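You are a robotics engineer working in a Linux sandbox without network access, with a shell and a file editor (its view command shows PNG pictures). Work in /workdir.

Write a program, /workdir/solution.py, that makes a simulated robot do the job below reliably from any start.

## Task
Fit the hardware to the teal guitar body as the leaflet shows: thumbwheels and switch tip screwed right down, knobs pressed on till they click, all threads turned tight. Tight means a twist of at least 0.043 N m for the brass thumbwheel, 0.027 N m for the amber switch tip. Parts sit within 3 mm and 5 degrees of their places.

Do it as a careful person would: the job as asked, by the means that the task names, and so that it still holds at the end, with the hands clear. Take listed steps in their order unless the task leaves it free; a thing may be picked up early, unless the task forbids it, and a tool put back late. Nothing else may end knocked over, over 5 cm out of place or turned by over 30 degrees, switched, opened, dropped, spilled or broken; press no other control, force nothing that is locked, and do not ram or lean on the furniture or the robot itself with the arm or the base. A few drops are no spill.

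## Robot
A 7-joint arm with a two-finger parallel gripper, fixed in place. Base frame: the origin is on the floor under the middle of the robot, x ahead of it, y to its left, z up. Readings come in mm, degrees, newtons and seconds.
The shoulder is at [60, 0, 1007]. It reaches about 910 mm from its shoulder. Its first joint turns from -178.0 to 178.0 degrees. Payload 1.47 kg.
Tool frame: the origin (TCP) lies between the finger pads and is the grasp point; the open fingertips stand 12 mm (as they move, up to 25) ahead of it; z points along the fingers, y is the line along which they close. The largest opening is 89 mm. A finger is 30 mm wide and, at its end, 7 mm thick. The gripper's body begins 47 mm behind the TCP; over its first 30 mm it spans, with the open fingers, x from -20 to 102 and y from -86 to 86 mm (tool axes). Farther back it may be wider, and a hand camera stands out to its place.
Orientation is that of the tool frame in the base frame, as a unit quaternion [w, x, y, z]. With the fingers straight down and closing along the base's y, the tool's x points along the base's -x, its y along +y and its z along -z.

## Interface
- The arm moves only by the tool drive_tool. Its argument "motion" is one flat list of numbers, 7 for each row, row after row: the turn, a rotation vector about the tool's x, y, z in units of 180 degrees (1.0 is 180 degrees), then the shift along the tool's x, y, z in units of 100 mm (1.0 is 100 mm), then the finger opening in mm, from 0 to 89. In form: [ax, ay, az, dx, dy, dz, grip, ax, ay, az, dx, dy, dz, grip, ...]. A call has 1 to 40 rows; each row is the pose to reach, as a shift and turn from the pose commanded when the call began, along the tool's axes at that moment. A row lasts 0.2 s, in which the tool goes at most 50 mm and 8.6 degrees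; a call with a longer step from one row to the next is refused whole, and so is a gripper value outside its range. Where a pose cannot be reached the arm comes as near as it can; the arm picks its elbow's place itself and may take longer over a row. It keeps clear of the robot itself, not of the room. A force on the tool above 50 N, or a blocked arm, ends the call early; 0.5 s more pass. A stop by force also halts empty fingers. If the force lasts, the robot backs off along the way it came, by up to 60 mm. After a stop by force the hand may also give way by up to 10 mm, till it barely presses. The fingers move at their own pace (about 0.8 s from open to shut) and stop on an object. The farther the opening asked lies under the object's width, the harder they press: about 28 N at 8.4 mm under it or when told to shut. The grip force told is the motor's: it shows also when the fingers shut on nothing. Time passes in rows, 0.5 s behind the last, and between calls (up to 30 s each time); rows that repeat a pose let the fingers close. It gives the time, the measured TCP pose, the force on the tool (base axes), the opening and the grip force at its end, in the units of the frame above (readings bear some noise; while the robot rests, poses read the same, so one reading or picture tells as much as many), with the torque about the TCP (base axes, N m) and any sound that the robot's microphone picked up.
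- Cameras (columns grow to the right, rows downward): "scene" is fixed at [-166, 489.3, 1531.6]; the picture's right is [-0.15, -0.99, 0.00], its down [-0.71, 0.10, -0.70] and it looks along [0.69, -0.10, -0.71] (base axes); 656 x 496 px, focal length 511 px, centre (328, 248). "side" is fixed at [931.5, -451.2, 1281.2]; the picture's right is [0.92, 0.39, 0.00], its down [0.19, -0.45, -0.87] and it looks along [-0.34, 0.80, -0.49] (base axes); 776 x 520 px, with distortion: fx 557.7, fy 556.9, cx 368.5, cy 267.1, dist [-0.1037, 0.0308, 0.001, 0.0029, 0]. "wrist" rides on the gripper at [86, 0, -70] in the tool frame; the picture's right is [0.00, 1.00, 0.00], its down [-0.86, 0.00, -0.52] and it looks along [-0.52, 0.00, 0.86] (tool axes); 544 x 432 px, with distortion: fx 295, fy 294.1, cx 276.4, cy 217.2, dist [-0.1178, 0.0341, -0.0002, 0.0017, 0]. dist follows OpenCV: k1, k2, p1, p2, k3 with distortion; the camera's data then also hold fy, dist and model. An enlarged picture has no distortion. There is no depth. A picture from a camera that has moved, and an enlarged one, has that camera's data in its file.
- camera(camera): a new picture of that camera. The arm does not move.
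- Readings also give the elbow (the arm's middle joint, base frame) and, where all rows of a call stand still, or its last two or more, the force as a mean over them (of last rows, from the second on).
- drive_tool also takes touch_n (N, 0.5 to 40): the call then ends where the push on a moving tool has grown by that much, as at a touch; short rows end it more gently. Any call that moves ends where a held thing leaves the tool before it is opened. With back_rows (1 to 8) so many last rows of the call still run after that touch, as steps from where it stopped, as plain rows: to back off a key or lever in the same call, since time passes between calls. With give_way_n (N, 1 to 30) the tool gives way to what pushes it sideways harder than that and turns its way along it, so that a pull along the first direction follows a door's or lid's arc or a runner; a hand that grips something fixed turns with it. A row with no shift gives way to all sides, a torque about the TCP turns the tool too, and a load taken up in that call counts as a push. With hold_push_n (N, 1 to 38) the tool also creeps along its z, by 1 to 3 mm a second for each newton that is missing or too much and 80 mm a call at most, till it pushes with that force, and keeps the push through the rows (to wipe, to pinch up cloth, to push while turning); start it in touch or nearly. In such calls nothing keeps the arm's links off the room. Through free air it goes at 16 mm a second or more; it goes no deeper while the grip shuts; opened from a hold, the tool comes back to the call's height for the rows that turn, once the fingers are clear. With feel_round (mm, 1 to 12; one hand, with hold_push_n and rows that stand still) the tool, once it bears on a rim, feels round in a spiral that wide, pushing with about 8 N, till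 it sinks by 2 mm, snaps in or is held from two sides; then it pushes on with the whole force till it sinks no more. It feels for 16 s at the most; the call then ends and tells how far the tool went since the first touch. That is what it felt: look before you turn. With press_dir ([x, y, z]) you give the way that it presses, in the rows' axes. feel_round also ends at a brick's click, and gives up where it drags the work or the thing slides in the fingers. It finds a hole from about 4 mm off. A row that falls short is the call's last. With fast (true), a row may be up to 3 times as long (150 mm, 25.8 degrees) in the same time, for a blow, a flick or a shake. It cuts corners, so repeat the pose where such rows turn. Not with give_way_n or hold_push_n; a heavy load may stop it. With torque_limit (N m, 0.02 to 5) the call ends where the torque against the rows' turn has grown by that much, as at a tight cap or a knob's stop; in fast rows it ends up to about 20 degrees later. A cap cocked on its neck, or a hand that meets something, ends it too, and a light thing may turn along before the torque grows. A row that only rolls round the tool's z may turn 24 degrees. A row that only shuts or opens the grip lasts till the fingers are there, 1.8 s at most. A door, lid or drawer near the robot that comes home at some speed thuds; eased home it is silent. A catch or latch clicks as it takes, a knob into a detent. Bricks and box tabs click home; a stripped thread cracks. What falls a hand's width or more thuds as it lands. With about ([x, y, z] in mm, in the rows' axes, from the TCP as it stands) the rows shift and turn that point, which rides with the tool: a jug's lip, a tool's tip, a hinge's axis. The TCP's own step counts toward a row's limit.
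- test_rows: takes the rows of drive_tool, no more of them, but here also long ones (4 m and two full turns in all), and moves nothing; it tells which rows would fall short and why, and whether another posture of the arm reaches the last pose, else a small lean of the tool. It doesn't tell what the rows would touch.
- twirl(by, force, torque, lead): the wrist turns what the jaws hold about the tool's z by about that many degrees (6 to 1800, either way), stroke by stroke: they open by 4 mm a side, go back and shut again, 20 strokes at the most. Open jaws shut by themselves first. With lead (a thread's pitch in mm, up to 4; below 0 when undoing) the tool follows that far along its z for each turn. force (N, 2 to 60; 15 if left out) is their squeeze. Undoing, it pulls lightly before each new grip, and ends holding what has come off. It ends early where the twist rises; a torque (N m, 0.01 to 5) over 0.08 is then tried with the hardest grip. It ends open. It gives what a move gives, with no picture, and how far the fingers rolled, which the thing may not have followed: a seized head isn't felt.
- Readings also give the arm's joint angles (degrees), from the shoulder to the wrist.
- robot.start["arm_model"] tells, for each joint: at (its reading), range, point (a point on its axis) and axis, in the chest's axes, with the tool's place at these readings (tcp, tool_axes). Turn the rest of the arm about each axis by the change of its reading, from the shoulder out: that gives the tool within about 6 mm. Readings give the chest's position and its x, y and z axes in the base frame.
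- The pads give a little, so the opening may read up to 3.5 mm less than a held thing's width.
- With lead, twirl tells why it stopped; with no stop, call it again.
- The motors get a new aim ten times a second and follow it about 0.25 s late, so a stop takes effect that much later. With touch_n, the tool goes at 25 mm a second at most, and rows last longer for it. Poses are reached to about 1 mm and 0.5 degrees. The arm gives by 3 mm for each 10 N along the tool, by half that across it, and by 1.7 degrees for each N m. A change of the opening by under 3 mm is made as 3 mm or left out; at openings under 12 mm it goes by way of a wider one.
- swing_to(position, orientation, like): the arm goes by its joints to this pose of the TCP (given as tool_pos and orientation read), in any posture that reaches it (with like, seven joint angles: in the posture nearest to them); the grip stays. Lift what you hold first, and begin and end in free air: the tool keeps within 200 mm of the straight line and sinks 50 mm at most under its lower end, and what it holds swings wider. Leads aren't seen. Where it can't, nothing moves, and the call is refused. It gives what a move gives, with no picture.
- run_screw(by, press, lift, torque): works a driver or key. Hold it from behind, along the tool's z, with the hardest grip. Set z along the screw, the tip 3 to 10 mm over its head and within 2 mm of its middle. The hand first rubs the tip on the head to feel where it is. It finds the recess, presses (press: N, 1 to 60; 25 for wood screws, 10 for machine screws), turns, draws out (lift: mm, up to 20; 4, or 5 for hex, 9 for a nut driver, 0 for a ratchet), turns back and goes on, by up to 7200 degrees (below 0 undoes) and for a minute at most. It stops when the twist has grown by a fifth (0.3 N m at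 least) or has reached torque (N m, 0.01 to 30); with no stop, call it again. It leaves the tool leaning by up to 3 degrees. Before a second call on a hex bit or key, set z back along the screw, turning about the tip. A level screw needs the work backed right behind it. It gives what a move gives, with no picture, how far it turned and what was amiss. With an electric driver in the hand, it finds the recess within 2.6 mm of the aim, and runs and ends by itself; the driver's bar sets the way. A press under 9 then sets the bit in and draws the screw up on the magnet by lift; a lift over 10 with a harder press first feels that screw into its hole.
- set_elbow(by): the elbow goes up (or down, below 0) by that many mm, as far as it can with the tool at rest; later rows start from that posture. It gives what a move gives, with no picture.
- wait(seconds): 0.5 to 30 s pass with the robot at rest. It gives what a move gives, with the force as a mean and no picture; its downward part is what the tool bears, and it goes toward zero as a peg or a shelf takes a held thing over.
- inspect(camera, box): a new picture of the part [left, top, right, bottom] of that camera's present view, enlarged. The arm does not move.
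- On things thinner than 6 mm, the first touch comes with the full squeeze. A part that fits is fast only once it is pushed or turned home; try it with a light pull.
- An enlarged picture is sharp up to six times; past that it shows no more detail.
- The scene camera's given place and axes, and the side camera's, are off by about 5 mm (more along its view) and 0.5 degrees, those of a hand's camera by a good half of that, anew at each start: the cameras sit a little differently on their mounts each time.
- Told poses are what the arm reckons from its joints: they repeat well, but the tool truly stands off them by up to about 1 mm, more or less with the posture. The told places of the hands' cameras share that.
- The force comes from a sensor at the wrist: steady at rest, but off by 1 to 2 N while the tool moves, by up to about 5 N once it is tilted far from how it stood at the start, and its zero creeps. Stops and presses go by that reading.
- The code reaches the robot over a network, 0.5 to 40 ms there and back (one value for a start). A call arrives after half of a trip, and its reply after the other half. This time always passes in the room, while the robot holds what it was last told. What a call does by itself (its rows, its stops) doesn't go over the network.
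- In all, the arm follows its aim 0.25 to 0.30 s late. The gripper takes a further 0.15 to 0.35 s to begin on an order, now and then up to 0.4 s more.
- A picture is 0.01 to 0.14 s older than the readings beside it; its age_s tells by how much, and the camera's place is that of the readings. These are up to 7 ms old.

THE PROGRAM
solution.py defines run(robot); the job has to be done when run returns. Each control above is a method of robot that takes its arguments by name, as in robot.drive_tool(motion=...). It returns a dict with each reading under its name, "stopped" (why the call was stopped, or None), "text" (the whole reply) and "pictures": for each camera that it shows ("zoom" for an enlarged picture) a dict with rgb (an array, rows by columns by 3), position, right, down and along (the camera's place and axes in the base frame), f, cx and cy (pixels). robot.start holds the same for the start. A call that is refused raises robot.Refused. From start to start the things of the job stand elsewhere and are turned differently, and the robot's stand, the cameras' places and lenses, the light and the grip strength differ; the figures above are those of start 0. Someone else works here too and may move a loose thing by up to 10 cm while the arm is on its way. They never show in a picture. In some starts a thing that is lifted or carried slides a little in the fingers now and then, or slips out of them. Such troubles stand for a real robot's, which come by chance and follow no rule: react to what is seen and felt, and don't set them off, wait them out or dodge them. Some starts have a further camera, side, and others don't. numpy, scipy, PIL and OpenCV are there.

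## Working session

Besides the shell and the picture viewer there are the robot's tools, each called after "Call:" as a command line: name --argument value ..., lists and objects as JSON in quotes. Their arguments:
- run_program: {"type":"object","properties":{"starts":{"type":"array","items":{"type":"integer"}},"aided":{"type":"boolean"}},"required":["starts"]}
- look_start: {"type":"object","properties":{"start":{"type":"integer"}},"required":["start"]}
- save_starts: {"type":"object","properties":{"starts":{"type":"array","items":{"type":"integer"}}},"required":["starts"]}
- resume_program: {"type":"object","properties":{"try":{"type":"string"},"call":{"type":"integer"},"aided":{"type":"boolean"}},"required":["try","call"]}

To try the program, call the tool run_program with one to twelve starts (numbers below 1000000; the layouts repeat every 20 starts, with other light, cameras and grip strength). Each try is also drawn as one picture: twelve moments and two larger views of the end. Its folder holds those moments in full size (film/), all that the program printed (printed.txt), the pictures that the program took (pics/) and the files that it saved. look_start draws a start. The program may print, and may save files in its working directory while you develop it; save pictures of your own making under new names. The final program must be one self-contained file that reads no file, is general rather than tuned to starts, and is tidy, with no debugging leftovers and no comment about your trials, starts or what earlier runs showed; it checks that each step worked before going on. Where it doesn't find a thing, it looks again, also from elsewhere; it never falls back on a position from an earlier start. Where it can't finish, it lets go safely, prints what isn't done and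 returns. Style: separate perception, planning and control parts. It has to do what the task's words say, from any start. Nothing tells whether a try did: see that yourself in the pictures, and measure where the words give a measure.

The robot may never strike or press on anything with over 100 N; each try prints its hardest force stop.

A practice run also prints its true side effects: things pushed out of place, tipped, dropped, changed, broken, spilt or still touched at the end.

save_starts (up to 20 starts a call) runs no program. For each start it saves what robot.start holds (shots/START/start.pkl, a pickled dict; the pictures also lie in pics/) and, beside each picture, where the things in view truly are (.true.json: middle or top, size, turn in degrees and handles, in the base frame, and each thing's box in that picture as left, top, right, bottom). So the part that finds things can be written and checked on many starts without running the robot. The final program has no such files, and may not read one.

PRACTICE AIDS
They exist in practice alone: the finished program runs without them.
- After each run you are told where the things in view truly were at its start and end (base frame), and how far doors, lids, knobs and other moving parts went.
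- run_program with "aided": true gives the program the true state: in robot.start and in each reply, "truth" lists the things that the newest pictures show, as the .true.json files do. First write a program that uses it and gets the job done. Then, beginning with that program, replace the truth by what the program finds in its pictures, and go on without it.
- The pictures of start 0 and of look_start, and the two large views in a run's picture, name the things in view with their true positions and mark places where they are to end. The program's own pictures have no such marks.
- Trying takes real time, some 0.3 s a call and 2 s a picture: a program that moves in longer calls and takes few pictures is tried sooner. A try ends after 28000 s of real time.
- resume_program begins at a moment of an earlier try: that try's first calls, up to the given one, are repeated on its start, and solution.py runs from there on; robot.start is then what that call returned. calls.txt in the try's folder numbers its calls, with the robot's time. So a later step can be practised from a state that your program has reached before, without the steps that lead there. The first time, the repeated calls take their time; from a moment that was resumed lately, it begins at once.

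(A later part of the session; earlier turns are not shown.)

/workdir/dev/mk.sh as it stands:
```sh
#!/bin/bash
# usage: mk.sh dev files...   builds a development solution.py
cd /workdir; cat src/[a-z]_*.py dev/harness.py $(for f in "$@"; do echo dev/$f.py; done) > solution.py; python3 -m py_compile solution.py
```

```bash
cd /workdir && dev/L 039_start104 0 400 200 -q | grep -v '^seek' | head -50; cat dev/par.sh; cat dev/t21.py | head -40; ls runs/*/survey.pkl | wc -l
```

```text
CASE 037_start104
  T 104 body 420,-123,773 y-88 t0 | pickup 490,-410,761 y-90 t0 | ring 370,-410,752 y-90 t0 | pickup 536,-487,761 y63 t0 | ring 311,-531,750 y-47 t7 | bridge 478,219,755 y3 t0 | tailpi 524,222,754 y3 t0 | pla
track [ 1.47 -1.1 -0.01 0. -0. -0.2 ] 0.90
check [ 0.03 -0.05 6.24 0.01 0. -0. ] 0.03
round [301.4 -28.5 761.52] ring(300.3,-59.8,-30.4 t0 s0.81) ring(419.4,-122.4,-32.0 t7 s0.92) pickub(303.9,60.2,-21.0 t0 s0.84) pickug(382.1,104.0,-20.9 t0 s0.76) bridg(-327.4,68.2,-26.8 t0 s0.69) tai
round [301.4 -28.5 761.52] ring(300.3,-59.8,-30.4 t0 s0.81) ring(419.4,-122.4,-32.0 t7 s0.92) pickub(303.9,60.2,-21.0 t0 s0.84) pickug(382.1,104.0,-20.9 t0 s0.76) bridg(-327.4,68.2,-26.8 t0 s0.69) tai
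STATE 10 call 8 cpu 44
===== knob (-80, -105)
lays [(0, 0.93, 64), (1, 0.92, 95)]
examine knob(-95.7,-150.3,9.6 t0 s0.53) knob(-97.7,-147.7,13.0 t170 s0.92)
plan STAGED w20 f4.1 c4.4 o32/32 p-25/54 r-106/-130 at [268.87 -1.01 816.17]
lays [(1, np.float64(0.77), 62), (0, np.float64(0.65), 22)]
measured knob(-98.2,-148.0,10.2 t171 s0.77)
plan STAGED w20 f2.6 c6.2 o32/32 p-25/54 r-106/-130 at [268.51 -1.11 814.77]
  T 16 knob 269,-16,792 y-173 t170
  T 17 knob 269,-16,798 y-173 t170
  T 18 knob 271,-15,807 y-173 t170
  T 19 knob 514,-225,805 y-169 t96 | board 430,-450,744 y-90 t0 | leafle 794,-158,873 y-84 t0
  T 21 knob 515,-226,792 y-169 t90
[21] drive 12r g13.8 touch_n=5 t383.9 p[519.2,-246.7,809.1] F[0.2,-0.8,1.1] T0.01 w18.0/16.3 ['stopped in row 11: touch']
[23] drive 4r g13.8 touch_n=5 t386.1 p[517.8,-246.1,809.1] F[0.2,-0.4,0.5] T0.05 w18.0/16.3 ['stopped in row 3: touch']
  T 25 knob 514,-226,792 y-168 t87
===== knob (-80, -105)
lays [(4, 0.8, 43)]
examine knob(120.3,89.9,8.8 t96 s1.00) knob(120.6,90.1,10.2 t88 s0.80)
plan w20 f-5.5 c2.9 o32/32 p58/-30 r54/6 at [ 511.45 -213.99 810.27]
lays [(4, np.float64(0.75), 37), (4, 0.85, 53)]
measured knob(119.1,90.3,10.4 t88 s0.85)
plan w20 f-5.5 c2.8 o32/32 p58/-30 r54/6 at [ 511.52 -212.57 810.52]
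[32] set_e by=300 t410.6 p[512.0,-214.3,860.2] F[0.3,-0.7,0.3] T-0.02 w32.0/0.1 ['out of reach, approached as far as the arm can: row 1']
  T 36 knob 513,-227,799 y-166 t87
  T 37 knob 514,-227,807 y-166 t87
  T 38 knob 300,-29,824 y-81 t2
held [ 0.64 0.02 -0.3 -0.34 0.08 0. ] 0.87 [ 0.59 0.06 -0.28 -0.4 0.24 0. ] 0.90
track [-0.27 -0.39 -0.05 0. -0. 0.02] 0.85
seat [-0.04 -0.03 -0.04 0. -0. 0.02] 0.83
  T 41 knob 311,-31,812 y-81 t1
  T 46 knob 312,-32,798 y-81 t5
[46] drive 9r g13.8 touch_n=5 t433.7 p[329.9,-36.3,813.5] F[1.1,-0.5,0.4] T-0.03 w19.3/15.8 ['stopped in row 9: touch']
[48] drive 2r g13.8 touch_n=5 t435.9 p[330.0,-36.5,812.5] F[0.8,-0.5,1.3] T-0.01 w19.3/16.3 ['stopped in row 2: touch']
[50] drive 2r g13.8 touch_n=5 t438.0 p[330.0,-36.5,812.5] F[0.7,-0.3,1.2] T0.01 w19.3/16.0 ['stopped in row 2: touch']
left 0.32 slack 1.1
  T 52 knob 312,-32,796 y-80 t0
track [ 0.12 -0.32 -0.04 0. -0. -0.02] 0.92
check [ 0.09 0.01 -0.63 0.05 0.02 -0. ] 0.91
[57] drive 10r g0.0 touch_n=2 t448.6 p[312.5,-32.1,830.3] F[0.1,-0.5,1.0] T0.01 w0.0/22.2 ['stopped in row 8: touch']
[65] drive 3r g0.0 t457.9 p[313.0,-32.3,828.7] F[-3.0,-0.4,16.1] T0.02 w0.0/21.5 ['heard: snap']
[67] set_e by=300 t460.9 p[310.7,-32.4,872.0] F[0.3,-0.6,0.5] T0.02 w0.0/22.4 ['out of reach, approached as far as the arm can: row 1']
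track [ 0.37 0.73 -0.03 0. -0. -0.04] 0.89
check [-0.09 0.12 -1.7 0. -0.02 -0. ] 0.96
#!/bin/bash
cd /workdir/dev; export OMP_NUM_THREADS=1
python3 $1.py 20 21 22 23 24 25 26 27 > /tmp/a.txt 2>&1 &  python3 $1.py 28 29 30 31 34 37 38 39 > /tmp/b.txt 2>&1; wait; cat /tmp/a.txt /tmp/b.txt
from t14 import *
for s in map(int,sys.argv[1:]):
    d=survey(s); T=truth(s%20); b=Bench(d['G']); t0=time.time(); V=[view(vd,d['error']) for vd in d['survey']]
    b.boards=[find_board(V[k:k+2],b.table) for k in (0,2)]
    for k in (0,2): b.update(V[k:k+2])
    print(s,f'{time.time()-t0:.0f}s',[r for r in report(b,T) if 'e[' not in r],flush=True)
    pickle.dump((b.guitar,b.boards,[(KINDS.index(t.kind),t.pose,t.score) for t in b.loose]),open(f'/tmp/bench{s}.pkl','wb'))
18
```

```bash
cd /workdir && dev/par.sh t21 2>&1 | cut -c1-250; dev/mk.sh f3
```

```text
20 35s []
21 26s ['FALSE switch tip 0.59 [ 307. -346.  746.]', 'FALSE knob 0.42 [ 563. -337.  750.]']
22 34s []
23 37s []
24 34s ['FALSE knob 0.46 [ 559. -466.  750.]']
25 32s []
26 36s []
27 32s []
28 35s []
29 28s []
30 38s []
31 33s []
34 36s []
37 33s []
38 38s []
39 37s []
```

Call:
run_program --starts '[108,109,110,111,112,113]' --aided true

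```text
start 108: the program ran to its end; ended at 489 s after 256 calls; force stops 0; side effects: none; picture: runs/040_start108/film.png
truly, at the start (base frame, mm): teal guitar body middle [453.0, 211.0, 773.0], turned -45.0 degrees; black bridge pickup middle [707.0, 80.0, 761.0], turned 44.0 degrees; cream pickup ring middle [618.0, -23.0, 752.0], turned -48.0 degrees; gold neck pickup middle [766.0, -34.0, 761.0], turned -90.0 degrees; cream pickup ring middle [664.0, -102.0, 752.0], turned 118.0 degrees; six-saddle bridge middle [250.0, 485.0, 755.0], turned 44.0 degrees; black tailpiece middle [283.0, 517.0, 754.0], turned 44.0 degrees; white control plate middle [146.0, 383.0, 757.0], turned -46.0 degrees; brass thumbwheel middle [191.0, 483.0, 757.0], turned -46.0 degrees; black dome knob middle [131.0, 471.0, 757.0], turned -52.0 degrees; brass thumbwheel middle [247.0, 426.0, 757.0], turned -46.0 degrees; black dome knob middle [184.0, 421.0, 757.0], turned -46.0 degrees; amber switch tip middle [238.0, 369.0, 754.0], turned 36.0 degrees; hardware board middle [210.0, 446.0, 750.0], turned -46.0 degrees
truly, at the end (base frame, mm): teal guitar body middle [453.0, 211.0, 773.0], turned -45.0 degrees; black bridge pickup middle [707.0, 80.0, 761.0], turned 44.0 degrees; cream pickup ring middle [618.0, -23.0, 752.0], turned -48.0 degrees; gold neck pickup middle [766.0, -34.0, 761.0], turned -90.0 degrees; cream pickup ring middle [664.0, -102.0, 752.0], turned 118.0 degrees; six-saddle bridge middle [250.0, 485.0, 755.0], turned 44.0 degrees; black tailpiece middle [283.0, 517.0, 754.0], turned 44.0 degrees; white control plate middle [146.0, 383.0, 757.0], turned -46.0 degrees; brass thumbwheel middle [191.0, 483.0, 757.0], turned -46.0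 degrees; black dome knob middle [277.0, 240.0, 795.0], turned -79.0 degrees; brass thumbwheel middle [247.0, 426.0, 757.0], turned -46.0 degrees; black dome knob middle [312.0, 204.0, 795.0], turned -3.0 degrees; amber switch tip middle [348.0, 168.0, 799.0], turned 94.0 degrees; hardware board middle [210.0, 446.0, 750.0], turned -46.0 degrees
All the hardware is fitted.

start 109: the program ran to its end; ended at 495 s after 267 calls; force stops 0; side effects: none; picture: runs/040_start109/film.png
truly, at the start (base frame, mm): teal guitar body middle [392.0, 294.0, 773.0], turned -45.0 degrees; black bridge pickup middle [641.0, 155.0, 761.0], turned 86.0 degrees; cream pickup ring middle [546.0, 40.0, 752.0], turned -47.0 degrees; gold neck pickup middle [680.0, 15.0, 761.0], turned -84.0 degrees; cream pickup ring middle [615.0, -39.0, 752.0], turned -142.0 degrees; six-saddle bridge middle [195.0, 563.0, 755.0], turned 45.0 degrees; black tailpiece middle [264.0, 528.0, 754.0], turned -45.0 degrees; white control plate middle [92.0, 460.0, 757.0], turned -45.0 degrees; brass thumbwheel middle [136.0, 560.0, 757.0], turned -45.0 degrees; black dome knob middle [91.0, 537.0, 757.0], turned -45.0 degrees; brass thumbwheel middle [192.0, 503.0, 757.0], turned -45.0 degrees; black dome knob middle [130.0, 498.0, 757.0], turned -45.0 degrees; amber switch tip middle [169.0, 459.0, 757.0], turned -45.0 degrees; pickup board middle [617.0, 51.0, 744.0], turned -47.0 degrees
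truly, at the end (base frame, mm): teal guitar body middle [392.0, 293.0, 773.0], turned -45.0 degrees; black bridge pickup middle [641.0, 155.0, 761.0], turned 86.0 degrees; cream pickup ring middle [546.0, 40.0, 752.0], turned -47.0 degrees; gold neck pickup middle [680.0, 15.0, 761.0], turned -84.0 degrees; cream pickup ring middle [615.0, -39.0, 752.0], turned -142.0 degrees; six-saddle bridge middle [195.0, 563.0, 755.0], turned 45.0 degrees; black tailpiece middle [264.0, 528.0, 754.0], turned -45.0 degrees; white control plate middle [92.0, 460.0, 757.0], turned -45.0 degrees; brass thumbwheel middle [136.0, 560.0, 757.0], turned -45.0 degrees; black dome knob middle [216.0, 320.0, 795.0], turned -101.0 degrees; brass thumbwheel middle [192.0, 504.0, 757.0], turned -45.0 degrees; black dome knob middle [251.0, 285.0, 795.0], turned -6.0 degrees; amber switch tip middle [287.0, 249.0, 799.0], turned -70.0 degrees; hardware board middle [155.0, 523.0, 750.0], turned -45.0 degrees
All the hardware is fitted.

start 110: the program ran to its end; ended at 400 s after 231 calls; force stops 0; side effects: none; picture: runs/040_start110/film.png
truly, at the start (base frame, mm): teal guitar body middle [392.0, 294.0, 773.0], turned -45.0 degrees; black bridge pickup middle [643.0, 202.0, 758.0], turned -45.0 degrees; cream pickup ring middle [522.0, 43.0, 751.0], turned 137.0 degrees; gold neck pickup middle [762.0, 75.0, 760.0], turned 103.0 degrees; cream pickup ring middle [669.0, 12.0, 752.0], turned 7.0 degrees; six-saddle bridge middle [148.0, 624.0, 755.0], turned -139.0 degrees; black tailpiece middle [228.0, 595.0, 754.0], turned 45.0 degrees; white control plate middle [92.0, 460.0, 757.0], turned -45.0 degrees; brass thumbwheel middle [136.0, 560.0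, 757.0], turned -45.0 degrees; black dome knob middle [91.0, 537.0, 757.0], turned -45.0 degrees; brass thumbwheel middle [192.0, 503.0, 757.0], turned -45.0 degrees; black dome knob middle [130.0, 498.0, 757.0], turned -45.0 degrees; amber switch tip middle [169.0, 459.0, 757.0], turned -45.0 degrees; guitar hardware leaflet middle [653.0, 544.0, 873.0], turned -33.0 degrees; hardware board middle [155.0, 523.0, 750.0], turned -45.0 degrees
truly, at the end (base frame, mm): teal guitar body middle [392.0, 293.0, 773.0], turned -45.0 degrees; black bridge pickup middle [643.0, 202.0, 758.0], turned -45.0 degrees; cream pickup ring middle [522.0, 43.0, 751.0], turned 137.0 degrees; gold neck pickup middle [762.0, 75.0, 760.0], turned 103.0 degrees; cream pickup ring middle [669.0, 12.0, 752.0], turned 7.0 degrees; six-saddle bridge middle [148.0, 624.0, 755.0], turned -139.0 degrees; black tailpiece middle [228.0, 595.0, 754.0], turned 45.0 degrees; white control plate middle [92.0, 460.0, 757.0], turned -45.0 degrees; brass thumbwheel middle [136.0, 560.0, 757.0], turned -45.0 degrees; black dome knob middle [216.0, 320.0, 795.0], turned -82.0 degrees; brass thumbwheel middle [192.0, 503.0, 757.0], turned -45.0 degrees; black dome knob middle [252.0, 285.0, 795.0], turned -86.0 degrees; amber switch tip middle [287.0, 250.0, 799.0], turned -70.0 degrees; hardware board middle [155.0, 523.0, 750.0], turned -45.0 degrees
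All the hardware is fitted.

start 111: the program ran to its end; ended at 626 s after 320 calls; force stops 0; side effects: none; picture: runs/040_start111/film.png
truly, at the start (base frame, mm): teal guitar body middle [464.0, 361.0, 773.0], turned -41.0 degrees; black bridge pickup middle [701.0, 172.0, 761.0], turned 10.0 degrees; cream pickup ring middle [619.0, 93.0, 752.0], turned 27.0 degrees; gold neck pickup middle [800.0, 129.0, 761.0], turned 20.0 degrees; cream pickup ring middle [743.0, 61.0, 752.0], turned -135.0 degrees; six-saddle bridge middle [267.0, 633.0, 755.0], turned 39.0 degrees; black tailpiece middle [303.0, 662.0, 754.0], turned 39.0 degrees; white control plate middle [153.0, 542.0, 757.0], turned -51.0 degrees; brass thumbwheel middle [208.0, 637.0, 757.0], turned -51.0 degrees; black dome knob middle [161.0, 619.0, 757.0], turned -51.0 degrees; brass thumbwheel middle [258.0, 575.0, 757.0], turned -51.0 degrees; black dome knob middle [195.0, 576.0, 757.0], turned -51.0 degrees; amber switch tip middle [230.0, 533.0, 757.0], turned -51.0 degrees; hardware board middle [223.0, 598.0, 750.0], turned -51.0 degrees
truly, at the end (base frame, mm): teal guitar body middle [464.0, 360.0, 773.0], turned -41.0 degrees; black bridge pickup middle [701.0, 172.0, 761.0], turned 10.0 degrees; cream pickup ring middle [619.0, 93.0, 752.0], turned 27.0 degrees; gold neck pickup middle [800.0, 129.0, 761.0], turned 20.0 degrees; cream pickup ring middle [743.0, 61.0, 752.0], turned -135.0 degrees; six-saddle bridge middle [267.0, 633.0, 755.0], turned 39.0 degrees; black tailpiece middle [303.0, 662.0, 754.0], turned 39.0 degrees; white control plate middle [153.0, 542.0, 757.0], turned -51.0 degrees; brass thumbwheel middle [208.0, 637.0,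 757.0], turned -51.0 degrees; black dome knob middle [286.0, 374.0, 795.0], turned -144.0 degrees; brass thumbwheel middle [258.0, 575.0, 757.0], turned -51.0 degrees; black dome knob middle [324.0, 342.0, 795.0], turned -74.0 degrees; amber switch tip middle [362.0, 309.0, 799.0], turned 101.0 degrees; hardware board middle [223.0, 598.0, 750.0], turned -51.0 degrees
All the hardware is fitted.

start 112: the program ran to its end; ended at 608 s after 283 calls; force stops 0; side effects: none; picture: runs/040_start112/film.png
truly, at the start (base frame, mm): teal guitar body middle [428.0, 39.0, 773.0], turned -93.0 degrees; black bridge pickup middle [488.0, -252.0, 761.0], turned 93.0 degrees; cream pickup ring middle [376.0, -267.0, 752.0], turned -95.0 degrees; gold neck pickup middle [517.0, -368.0, 761.0], turned -56.0 degrees; cream pickup ring middle [356.0, -357.0, 752.0], turned -61.0 degrees; six-saddle bridge middle [467.0, 365.0, 755.0], turned 2.0 degrees; black tailpiece middle [513.0, 366.0, 754.0], turned 2.0 degrees; white control plate middle [321.0, 359.0, 757.0], turned -88.0 degrees; brass thumbwheel middle [422.0, 403.0, 757.0], turned -88.0 degrees; black dome knob middle [373.0, 416.0, 757.0], turned -88.0 degrees; brass thumbwheel middle [425.0, 323.0, 757.0], turned -88.0 degrees; black dome knob middle [375.0, 361.0, 757.0], turned -88.0 degrees; amber switch tip middle [377.0, 306.0, 757.0], turned -88.0 degrees; guitar hardware leaflet middle [775.0, 13.0, 873.0], turned -72.0 degrees; pickup board middle [433.0, -312.0, 744.0], turned -95.0 degrees
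truly, at the end (base frame, mm): teal guitar body middle [427.0, 39.0, 773.0], turned -93.0 degrees; black bridge pickup middle [488.0, -252.0, 761.0], turned 93.0 degrees; cream pickup ring middle [376.0, -267.0, 752.0], turned -95.0 degrees; gold neck pickup middle [517.0, -368.0, 761.0], turned -56.0 degrees; cream pickup ring middle [356.0, -357.0, 752.0], turned -61.0 degrees; six-saddle bridge middle [467.0, 365.0, 755.0], turned 2.0 degrees; black tailpiece middle [513.0, 366.0, 754.0], turned 2.0 degrees; white control plate middle [321.0, 359.0, 757.0], turned -88.0 degrees; brass thumbwheel middle [422.0, 403.0, 757.0], turned -88.0 degrees; black dome knob middle [327.0, 138.0, 795.0], turned -128.0 degrees; brass thumbwheel middle [425.0, 323.0, 757.0], turned -88.0 degrees; black dome knob middle [330.0, 188.0, 795.0], turned -71.0 degrees; amber switch tip middle [324.0, 89.0, 799.0], turned -102.0 degrees; hardware board middle [411.0, 363.0, 750.0], turned -88.0 degrees
All the hardware is fitted.

start 113: the program ran to its end; ended at 732 s after 357 calls; force stops 0; side effects: none; picture: runs/040_start113/film.png
truly, at the start (base frame, mm): teal guitar body middle [414.0, -6.0, 773.0], turned -91.0 degrees; black bridge pickup middle [506.0, -275.0, 761.0], turned -83.0 degrees; cream pickup ring middle [370.0, -310.0, 752.0], turned -90.0 degrees; gold neck pickup middle [474.0, -354.0, 761.0], turned -157.0 degrees; cream pickup ring middle [339.0, -413.0, 752.0], turned -6.0 degrees; six-saddle bridge middle [489.0, 317.0, 755.0], turned -2.0 degrees; black tailpiece middle [535.0, 315.0, 754.0], turned -2.0 degrees; white control plate middle [343.0, 322.0, 757.0], turned -92.0 degrees; brass thumbwheel middle [446.0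, 359.0, 757.0], turned -92.0 degrees; black dome knob middle [386.0, 375.0, 757.0], turned 77.0 degrees; brass thumbwheel middle [443.0, 279.0, 757.0], turned -92.0 degrees; black dome knob middle [397.0, 320.0, 757.0], turned -92.0 degrees; amber switch tip middle [411.0, 248.0, 754.0], turned 157.0 degrees; hardware board middle [433.0, 319.0, 750.0], turned -92.0 degrees
truly, at the end (base frame, mm): teal guitar body middle [416.0, -22.0, 773.0], turned -90.0 degrees; black bridge pickup middle [506.0, -275.0, 761.0], turned -83.0 degrees; cream pickup ring middle [370.0, -310.0, 752.0], turned -90.0 degrees; gold neck pickup middle [474.0, -354.0, 761.0], turned -157.0 degrees; cream pickup ring middle [339.0, -413.0, 752.0], turned -6.0 degrees; six-saddle bridge middle [489.0, 317.0, 755.0], turned -2.0 degrees; black tailpiece middle [535.0, 315.0, 754.0], turned -2.0 degrees; white control plate middle [343.0, 322.0, 757.0], turned -92.0 degrees; brass thumbwheel middle [446.0, 359.0, 757.0], turned -92.0 degrees; black dome knob middle [311.0, 122.0, 795.0], turned -58.0 degrees; brass thumbwheel middle [443.0, 279.0, 757.0], turned -92.0 degrees; black dome knob middle [311.0, 72.0, 795.0], turned -8.0 degrees; amber switch tip middle [311.0, 22.0, 799.0], turned -144.0 degrees; hardware board middle [433.0, 319.0, 750.0], turned -92.0 degrees
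Trying again: the fingers cannot get at the knob.
All the hardware is fitted.
```

```bash
cd /workdir; grep -h '^ *lays' runs/040_*/log.txt | sed 's/np.float64//g' | grep '(1,' | head -60; grep -h FAULT runs/040_*/log.txt
```

```text
(no output)
```

```bash
cd /workdir && grep -h -A1 '^ *lays' runs/040_*/log.txt | grep -v '^--' | sed 's/np.float64//g' | paste - - | grep knob | cut -c1-150 | awk '{$1=$1};1' | head -90
```

```text
lays [(0, 0.98, 71)] examine knob(-325.1,-43.9,-24.5 t0 s0.87) knob(-325.0,-43.9,-24.4 t0 s0.98)
lays [(0, (0.96), 68)] measured knob(-325.0,-43.6,-23.9 t0 s0.96)
lays [(0, 0.97, 70), (0, 0.97, 70)] examine knob(-88.8,-133.6,9.6 t0 s0.95) knob(-88.7,-133.7,9.6 t0 s0.97)
lays [(0, (0.97), 71), (0, (0.97), 71)] measured knob(-89.0,-133.7,10.4 t0 s0.97)
lays [(0, 0.91, 62), (0, 0.91, 62)] examine knob(-397.8,-46.0,-24.5 t0 s0.85) knob(-397.9,-46.1,-24.3 t0 s0.91)
lays [(0, (0.92), 64), (0, (0.92), 64)] measured knob(-397.6,-45.8,-23.9 t0 s0.92)
lays [(0, 0.93, 64), (0, 0.93, 64)] examine knob(-344.4,-44.6,-24.4 t0 s0.79) knob(-344.5,-44.4,-24.3 t0 s0.93)
lays [(0, (0.95), 68), (0, (0.95), 68)] measured knob(-344.4,-44.6,-23.7 t0 s0.95)
lays [(0, 0.88, 57), (0, 0.88, 57)] examine knob(-130.0,-119.2,9.6 t0 s0.85) knob(-130.3,-119.2,9.6 t0 s0.88)
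lays [(0, (0.89), 59), (0, (0.89), 59)] measured knob(-129.9,-118.8,10.1 t0 s0.89)
lays [(0, 0.98, 72)] examine knob(-316.6,-40.2,-24.4 t0 s0.90) knob(-316.4,-40.2,-24.4 t0 s0.98)
lays [(0, (0.97), 70)] measured knob(-316.5,-39.9,-24.3 t0 s0.97)
lays [(0, 0.93, 64), (0, 0.93, 64)] examine knob(-111.3,-94.6,9.6 t0 s0.88) knob(-111.5,-94.1,9.6 t0 s0.93)
lays [(0, (0.95), 68), (0, (0.95), 68)] measured knob(-111.4,-93.7,10.1 t0 s0.95)
lays [(0, 0.94, 67), (0, 0.94, 67)] examine knob(-96.6,-102.9,9.6 t0 s0.95) knob(-96.9,-102.9,9.6 t0 s0.94)
lays [(0, (0.91), 62), (0, (0.91), 62)] measured knob(-96.9,-103.0,10.2 t0 s0.91)
lays [(4, 0.79, 65)] examine knob(-103.8,-128.9,9.8 t90 s0.72) knob(-104.3,-128.5,10.6 t86 s0.79)
lays [(4, (0.77), 41)] measured knob(-104.1,-128.2,11.1 t85 s0.77)
lays [(0, 0.93, 65), (0, 0.93, 65)] examine knob(-371.1,-39.3,-24.5 t0 s0.84) knob(-370.7,-39.4,-24.4 t0 s0.93)
lays [(0, (0.95), 67), (0, (0.95), 67)] measured knob(-371.2,-39.2,-24.0 t0 s0.95)
lays [(0, 0.98, 72), (0, 0.98, 72)] examine knob(-318.6,-42.5,-24.4 t0 s0.77) knob(-318.9,-42.2,-24.4 t0 s0.98)
lays [(0, (0.97), 70), (0, (0.97), 70)] measured knob(-319.4,-42.3,-23.9 t0 s0.97)
lays [(0, 0.91, 62), (0, 0.91, 62)] examine knob(-254.3,-57.2,-24.4 t0 s0.79) knob(-254.3,-56.9,-24.4 t0 s0.91)
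lays [(0, (0.94), 65), (0, (0.94), 65)] measured knob(-254.1,-57.0,-23.9 t0 s0.94)
lays [(0, 0.92, 64), (0, 0.92, 64)] examine knob(-144.0,-104.4,9.5 t0 s0.83) knob(-144.2,-104.6,9.6 t0 s0.92)
lays [(0, (0.95), 68), (0, (0.91), 61)] measured knob(-144.3,-104.3,10.3 t0 s0.95)
lays [(0, 0.97, 71)] examine knob(-315.6,-39.3,-24.5 t0 s0.96) knob(-315.9,-39.2,-24.4 t0 s0.97)
lays [(0, (0.97), 70)] measured knob(-315.9,-39.1,-23.7 t0 s0.97)
lays [(4, 0.88, 88)] examine knob(-63.8,-131.1,10.0 t89 s0.79) knob(-63.7,-131.1,10.4 t88 s0.88)
lays [(4, (0.92), 63)] measured knob(-63.5,-131.2,11.4 t88 s0.92)
lays [(0, 0.96, 69), (0, 0.96, 69)] examine knob(-68.6,-118.9,9.6 t0 s0.94) knob(-69.1,-118.8,9.6 t0 s0.96)
lays [(0, (0.95), 68), (0, (0.95), 68)] measured knob(-68.8,-118.3,10.3 t0 s0.95)
lays [(0, 0.94, 65), (0, 0.94, 65)] examine knob(-371.0,-39.1,-24.4 t0 s0.91) knob(-371.7,-39.1,-24.3 t0 s0.94)
lays [(0, (0.94), 66), (0, (0.94), 66)] measured knob(-371.6,-38.9,-23.6 t0 s0.94)
lays [(0, 0.91, 62), (0, 0.91, 62)] examine knob(-185.8,-83.7,9.6 t0 s0.85) knob(-185.7,-83.7,9.6 t0 s0.91)
lays [(0, (0.93), 65), (0, (0.93), 65)] measured knob(-185.7,-83.6,10.3 t0 s0.93)
lays [(0, 0.96, 69)] examine knob(-329.8,-11.2,-24.4 t0 s0.83) knob(-329.7,-11.6,-24.4 t0 s0.96)
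lays [(0, (0.96), 69)] measured knob(-329.7,-11.7,-23.6 t0 s0.96)
lays [(0, 0.96, 69), (0, 0.96, 69)] examine knob(-163.0,-62.0,9.6 t0 s0.90) knob(-162.8,-62.4,9.6 t0 s0.96)
lays [(0, (0.95), 68), (0, (0.95), 68)] measured knob(-162.4,-62.4,10.4 t0 s0.95)
lays [(0, 0.85, 53), (0, 0.85, 53)] examine knob(-62.9,-126.2,9.6 t0 s0.84) knob(-62.7,-126.5,9.6 t0 s0.85)
lays [(0, (0.9), 60), (0, (0.9), 60)] measured knob(-63.1,-126.3,10.2 t0 s0.90)
lays [(0, 0.93, 65), (0, 0.93, 65)] examine knob(-384.7,-1.4,-24.6 t0 s0.80) knob(-384.6,-1.8,-24.6 t0 s0.93)
lays [(0, (0.93), 65), (0, (0.93), 65)] measured knob(-384.4,-1.8,-23.8 t0 s0.93)
lays [None] examine knob(-99.1,39.1,9.9 t90 s0.51) None
lays [None] examine knob(-99.6,-42.9,9.8 t90 s0.44) None
lays [None] examine knob(-147.1,-132.5,10.0 t89 s0.42) None
lays [None] examine knob(-177.1,-90.8,9.8 t90 s0.41) None
lays [(4, 0.88, 59)] examine knob(-236.5,-37.1,-32.2 t90 s0.61) knob(-236.6,-37.2,-31.6 t87 s0.88)
lays [(4, (0.9), 60)] measured knob(-236.8,-37.1,-31.2 t87 s0.90)
lays [(4, 0.82, 45)] examine knob(-199.3,116.8,-32.1 t90 s0.79) knob(-199.5,116.6,-31.7 t88 s0.82)
lays [(4, (0.82), 74)] measured knob(-199.9,116.8,-31.0 t88 s0.82)
lays [(4, 0.81, 70)] examine knob(-120.7,99.5,9.8 t90 s0.72) knob(-120.1,98.8,10.4 t87 s0.81)
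lays [(4, (0.83), 50)] measured knob(-120.3,98.9,11.6 t87 s0.83)
lays [(0, 0.93, 65)] examine knob(-360.5,-75.0,-24.4 t0 s0.85) knob(-360.0,-75.2,-24.4 t0 s0.93)
lays [(0, (0.95), 68)] measured knob(-359.8,-75.3,-24.0 t0 s0.95)
lays [(0, 0.85, 53), (0, 0.85, 53)] examine knob(-68.2,-117.4,9.6 t0 s0.82) knob(-68.1,-117.3,9.6 t0 s0.85)
lays [(0, (0.87), 56), (0, (0.87), 56)] measured knob(-68.3,-117.6,9.9 t0 s0.87)
lays [(0, 0.93, 64), (0, 0.93, 64)] examine knob(-305.8,-70.1,-24.3 t0 s0.80) knob(-305.0,-70.0,-24.3 t0 s0.93)
lays [(0, (0.94), 66), (0, (0.94), 66)] measured knob(-305.1,-70.4,-23.9 t0 s0.94)
lays [(4, 0.88, 87)] examine knob(-104.5,-120.5,9.8 t90 s0.65) knob(-101.6,-122.6,10.0 t90 s0.88)
lays [(4, (0.71), 29), (4, 0.78, 40)] measured knob(-101.6,-121.4,10.2 t89 s0.78)
lays [(4, 0.87, 55)] examine knob(-135.5,-58.4,9.7 t91 s0.78) knob(-135.0,-59.0,10.2 t89 s0.87)
lays [(4, (0.86), 81)] measured knob(-135.0,-59.3,11.1 t87 s0.86)
lays [(4, 0.83, 75)] examine knob(-144.7,43.8,10.1 t89 s0.77) knob(-144.8,43.6,10.4 t88 s0.83)
lays [(4, (0.87), 55)] measured knob(-145.3,44.2,11.8 t86 s0.87)
lays [(0, 0.93, 65)] examine knob(-311.8,-17.8,-24.5 t0 s0.97) knob(-312.2,-17.9,-24.4 t0 s0.93)
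lays [(0, (0.93), 65)] measured knob(-312.1,-17.8,-23.8 t0 s0.93)
lays [(4, 0.87, 85)] examine knob(-81.6,-123.3,10.0 t89 s0.69) knob(-81.4,-123.3,10.3 t88 s0.87)
lays [(4, (0.85), 80)] measured knob(-81.4,-123.1,11.5 t88 s0.85)
lays [(0, 0.92, 63), (0, 0.92, 63)] examine knob(-119.7,15.3,9.6 t0 s0.89) knob(-119.8,14.9,9.6 t0 s0.92)
lays [(0, (0.94), 66), (0, (0.94), 66)] measured knob(-120.1,14.9,10.3 t0 s0.94)
lays [(4, 0.83, 77)] examine knob(-81.0,-140.2,10.1 t88 s0.78) knob(-81.5,-140.5,10.4 t88 s0.83)
lays [(4, (0.86), 81)] measured knob(-81.5,-140.4,11.3 t88 s0.86)
lays [(4, 0.72, 51)] examine knob(-141.5,87.7,11.4 t90 s1.00) knob(-142.3,88.2,10.4 t87 s0.72)
lays [(4, (0.85), 53)] measured knob(-141.8,87.8,11.0 t87 s0.85)
lays [(0, 0.98, 71), (0, 0.98, 71)] examine knob(-366.2,-28.9,-24.7 t0 s0.87) knob(-366.4,-28.9,-24.5 t0 s0.98)
lays [(0, (0.96), 69), (0, (0.96), 69)] measured knob(-366.5,-29.3,-23.8 t0 s0.96)
lays [None] examine knob(-99.5,39.6,9.8 t90 s0.41) None
lays [(4, 0.84, 52)] examine knob(-213.0,-35.7,-32.1 t90 s0.61) knob(-213.2,-35.4,-31.8 t88 s0.84)
lays [(4, 0.86, 53)] examine knob(-229.5,-36.7,-31.8 t88 s0.84) knob(-229.5,-37.0,-31.7 t88 s0.86)
lays [(4, (0.86), 52)] measured knob(-229.6,-37.1,-31.1 t88 s0.86)
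lays [(0, 0.94, 66), (0, 0.94, 66)] examine knob(-112.2,-115.8,9.5 t0 s0.95) knob(-112.3,-116.2,9.6 t0 s0.94)
lays [(0, (0.96), 68), (0, (0.96), 68)] measured knob(-112.5,-115.9,10.5 t0 s0.96)
lays [(0, 0.93, 65), (0, 0.93, 65)] examine knob(-123.0,-122.2,9.6 t0 s0.87) knob(-123.2,-122.5,9.6 t0 s0.93)
lays [(0, (0.93), 64), (0, (0.93), 64)] measured knob(-123.2,-122.7,10.1 t0 s0.93)
```

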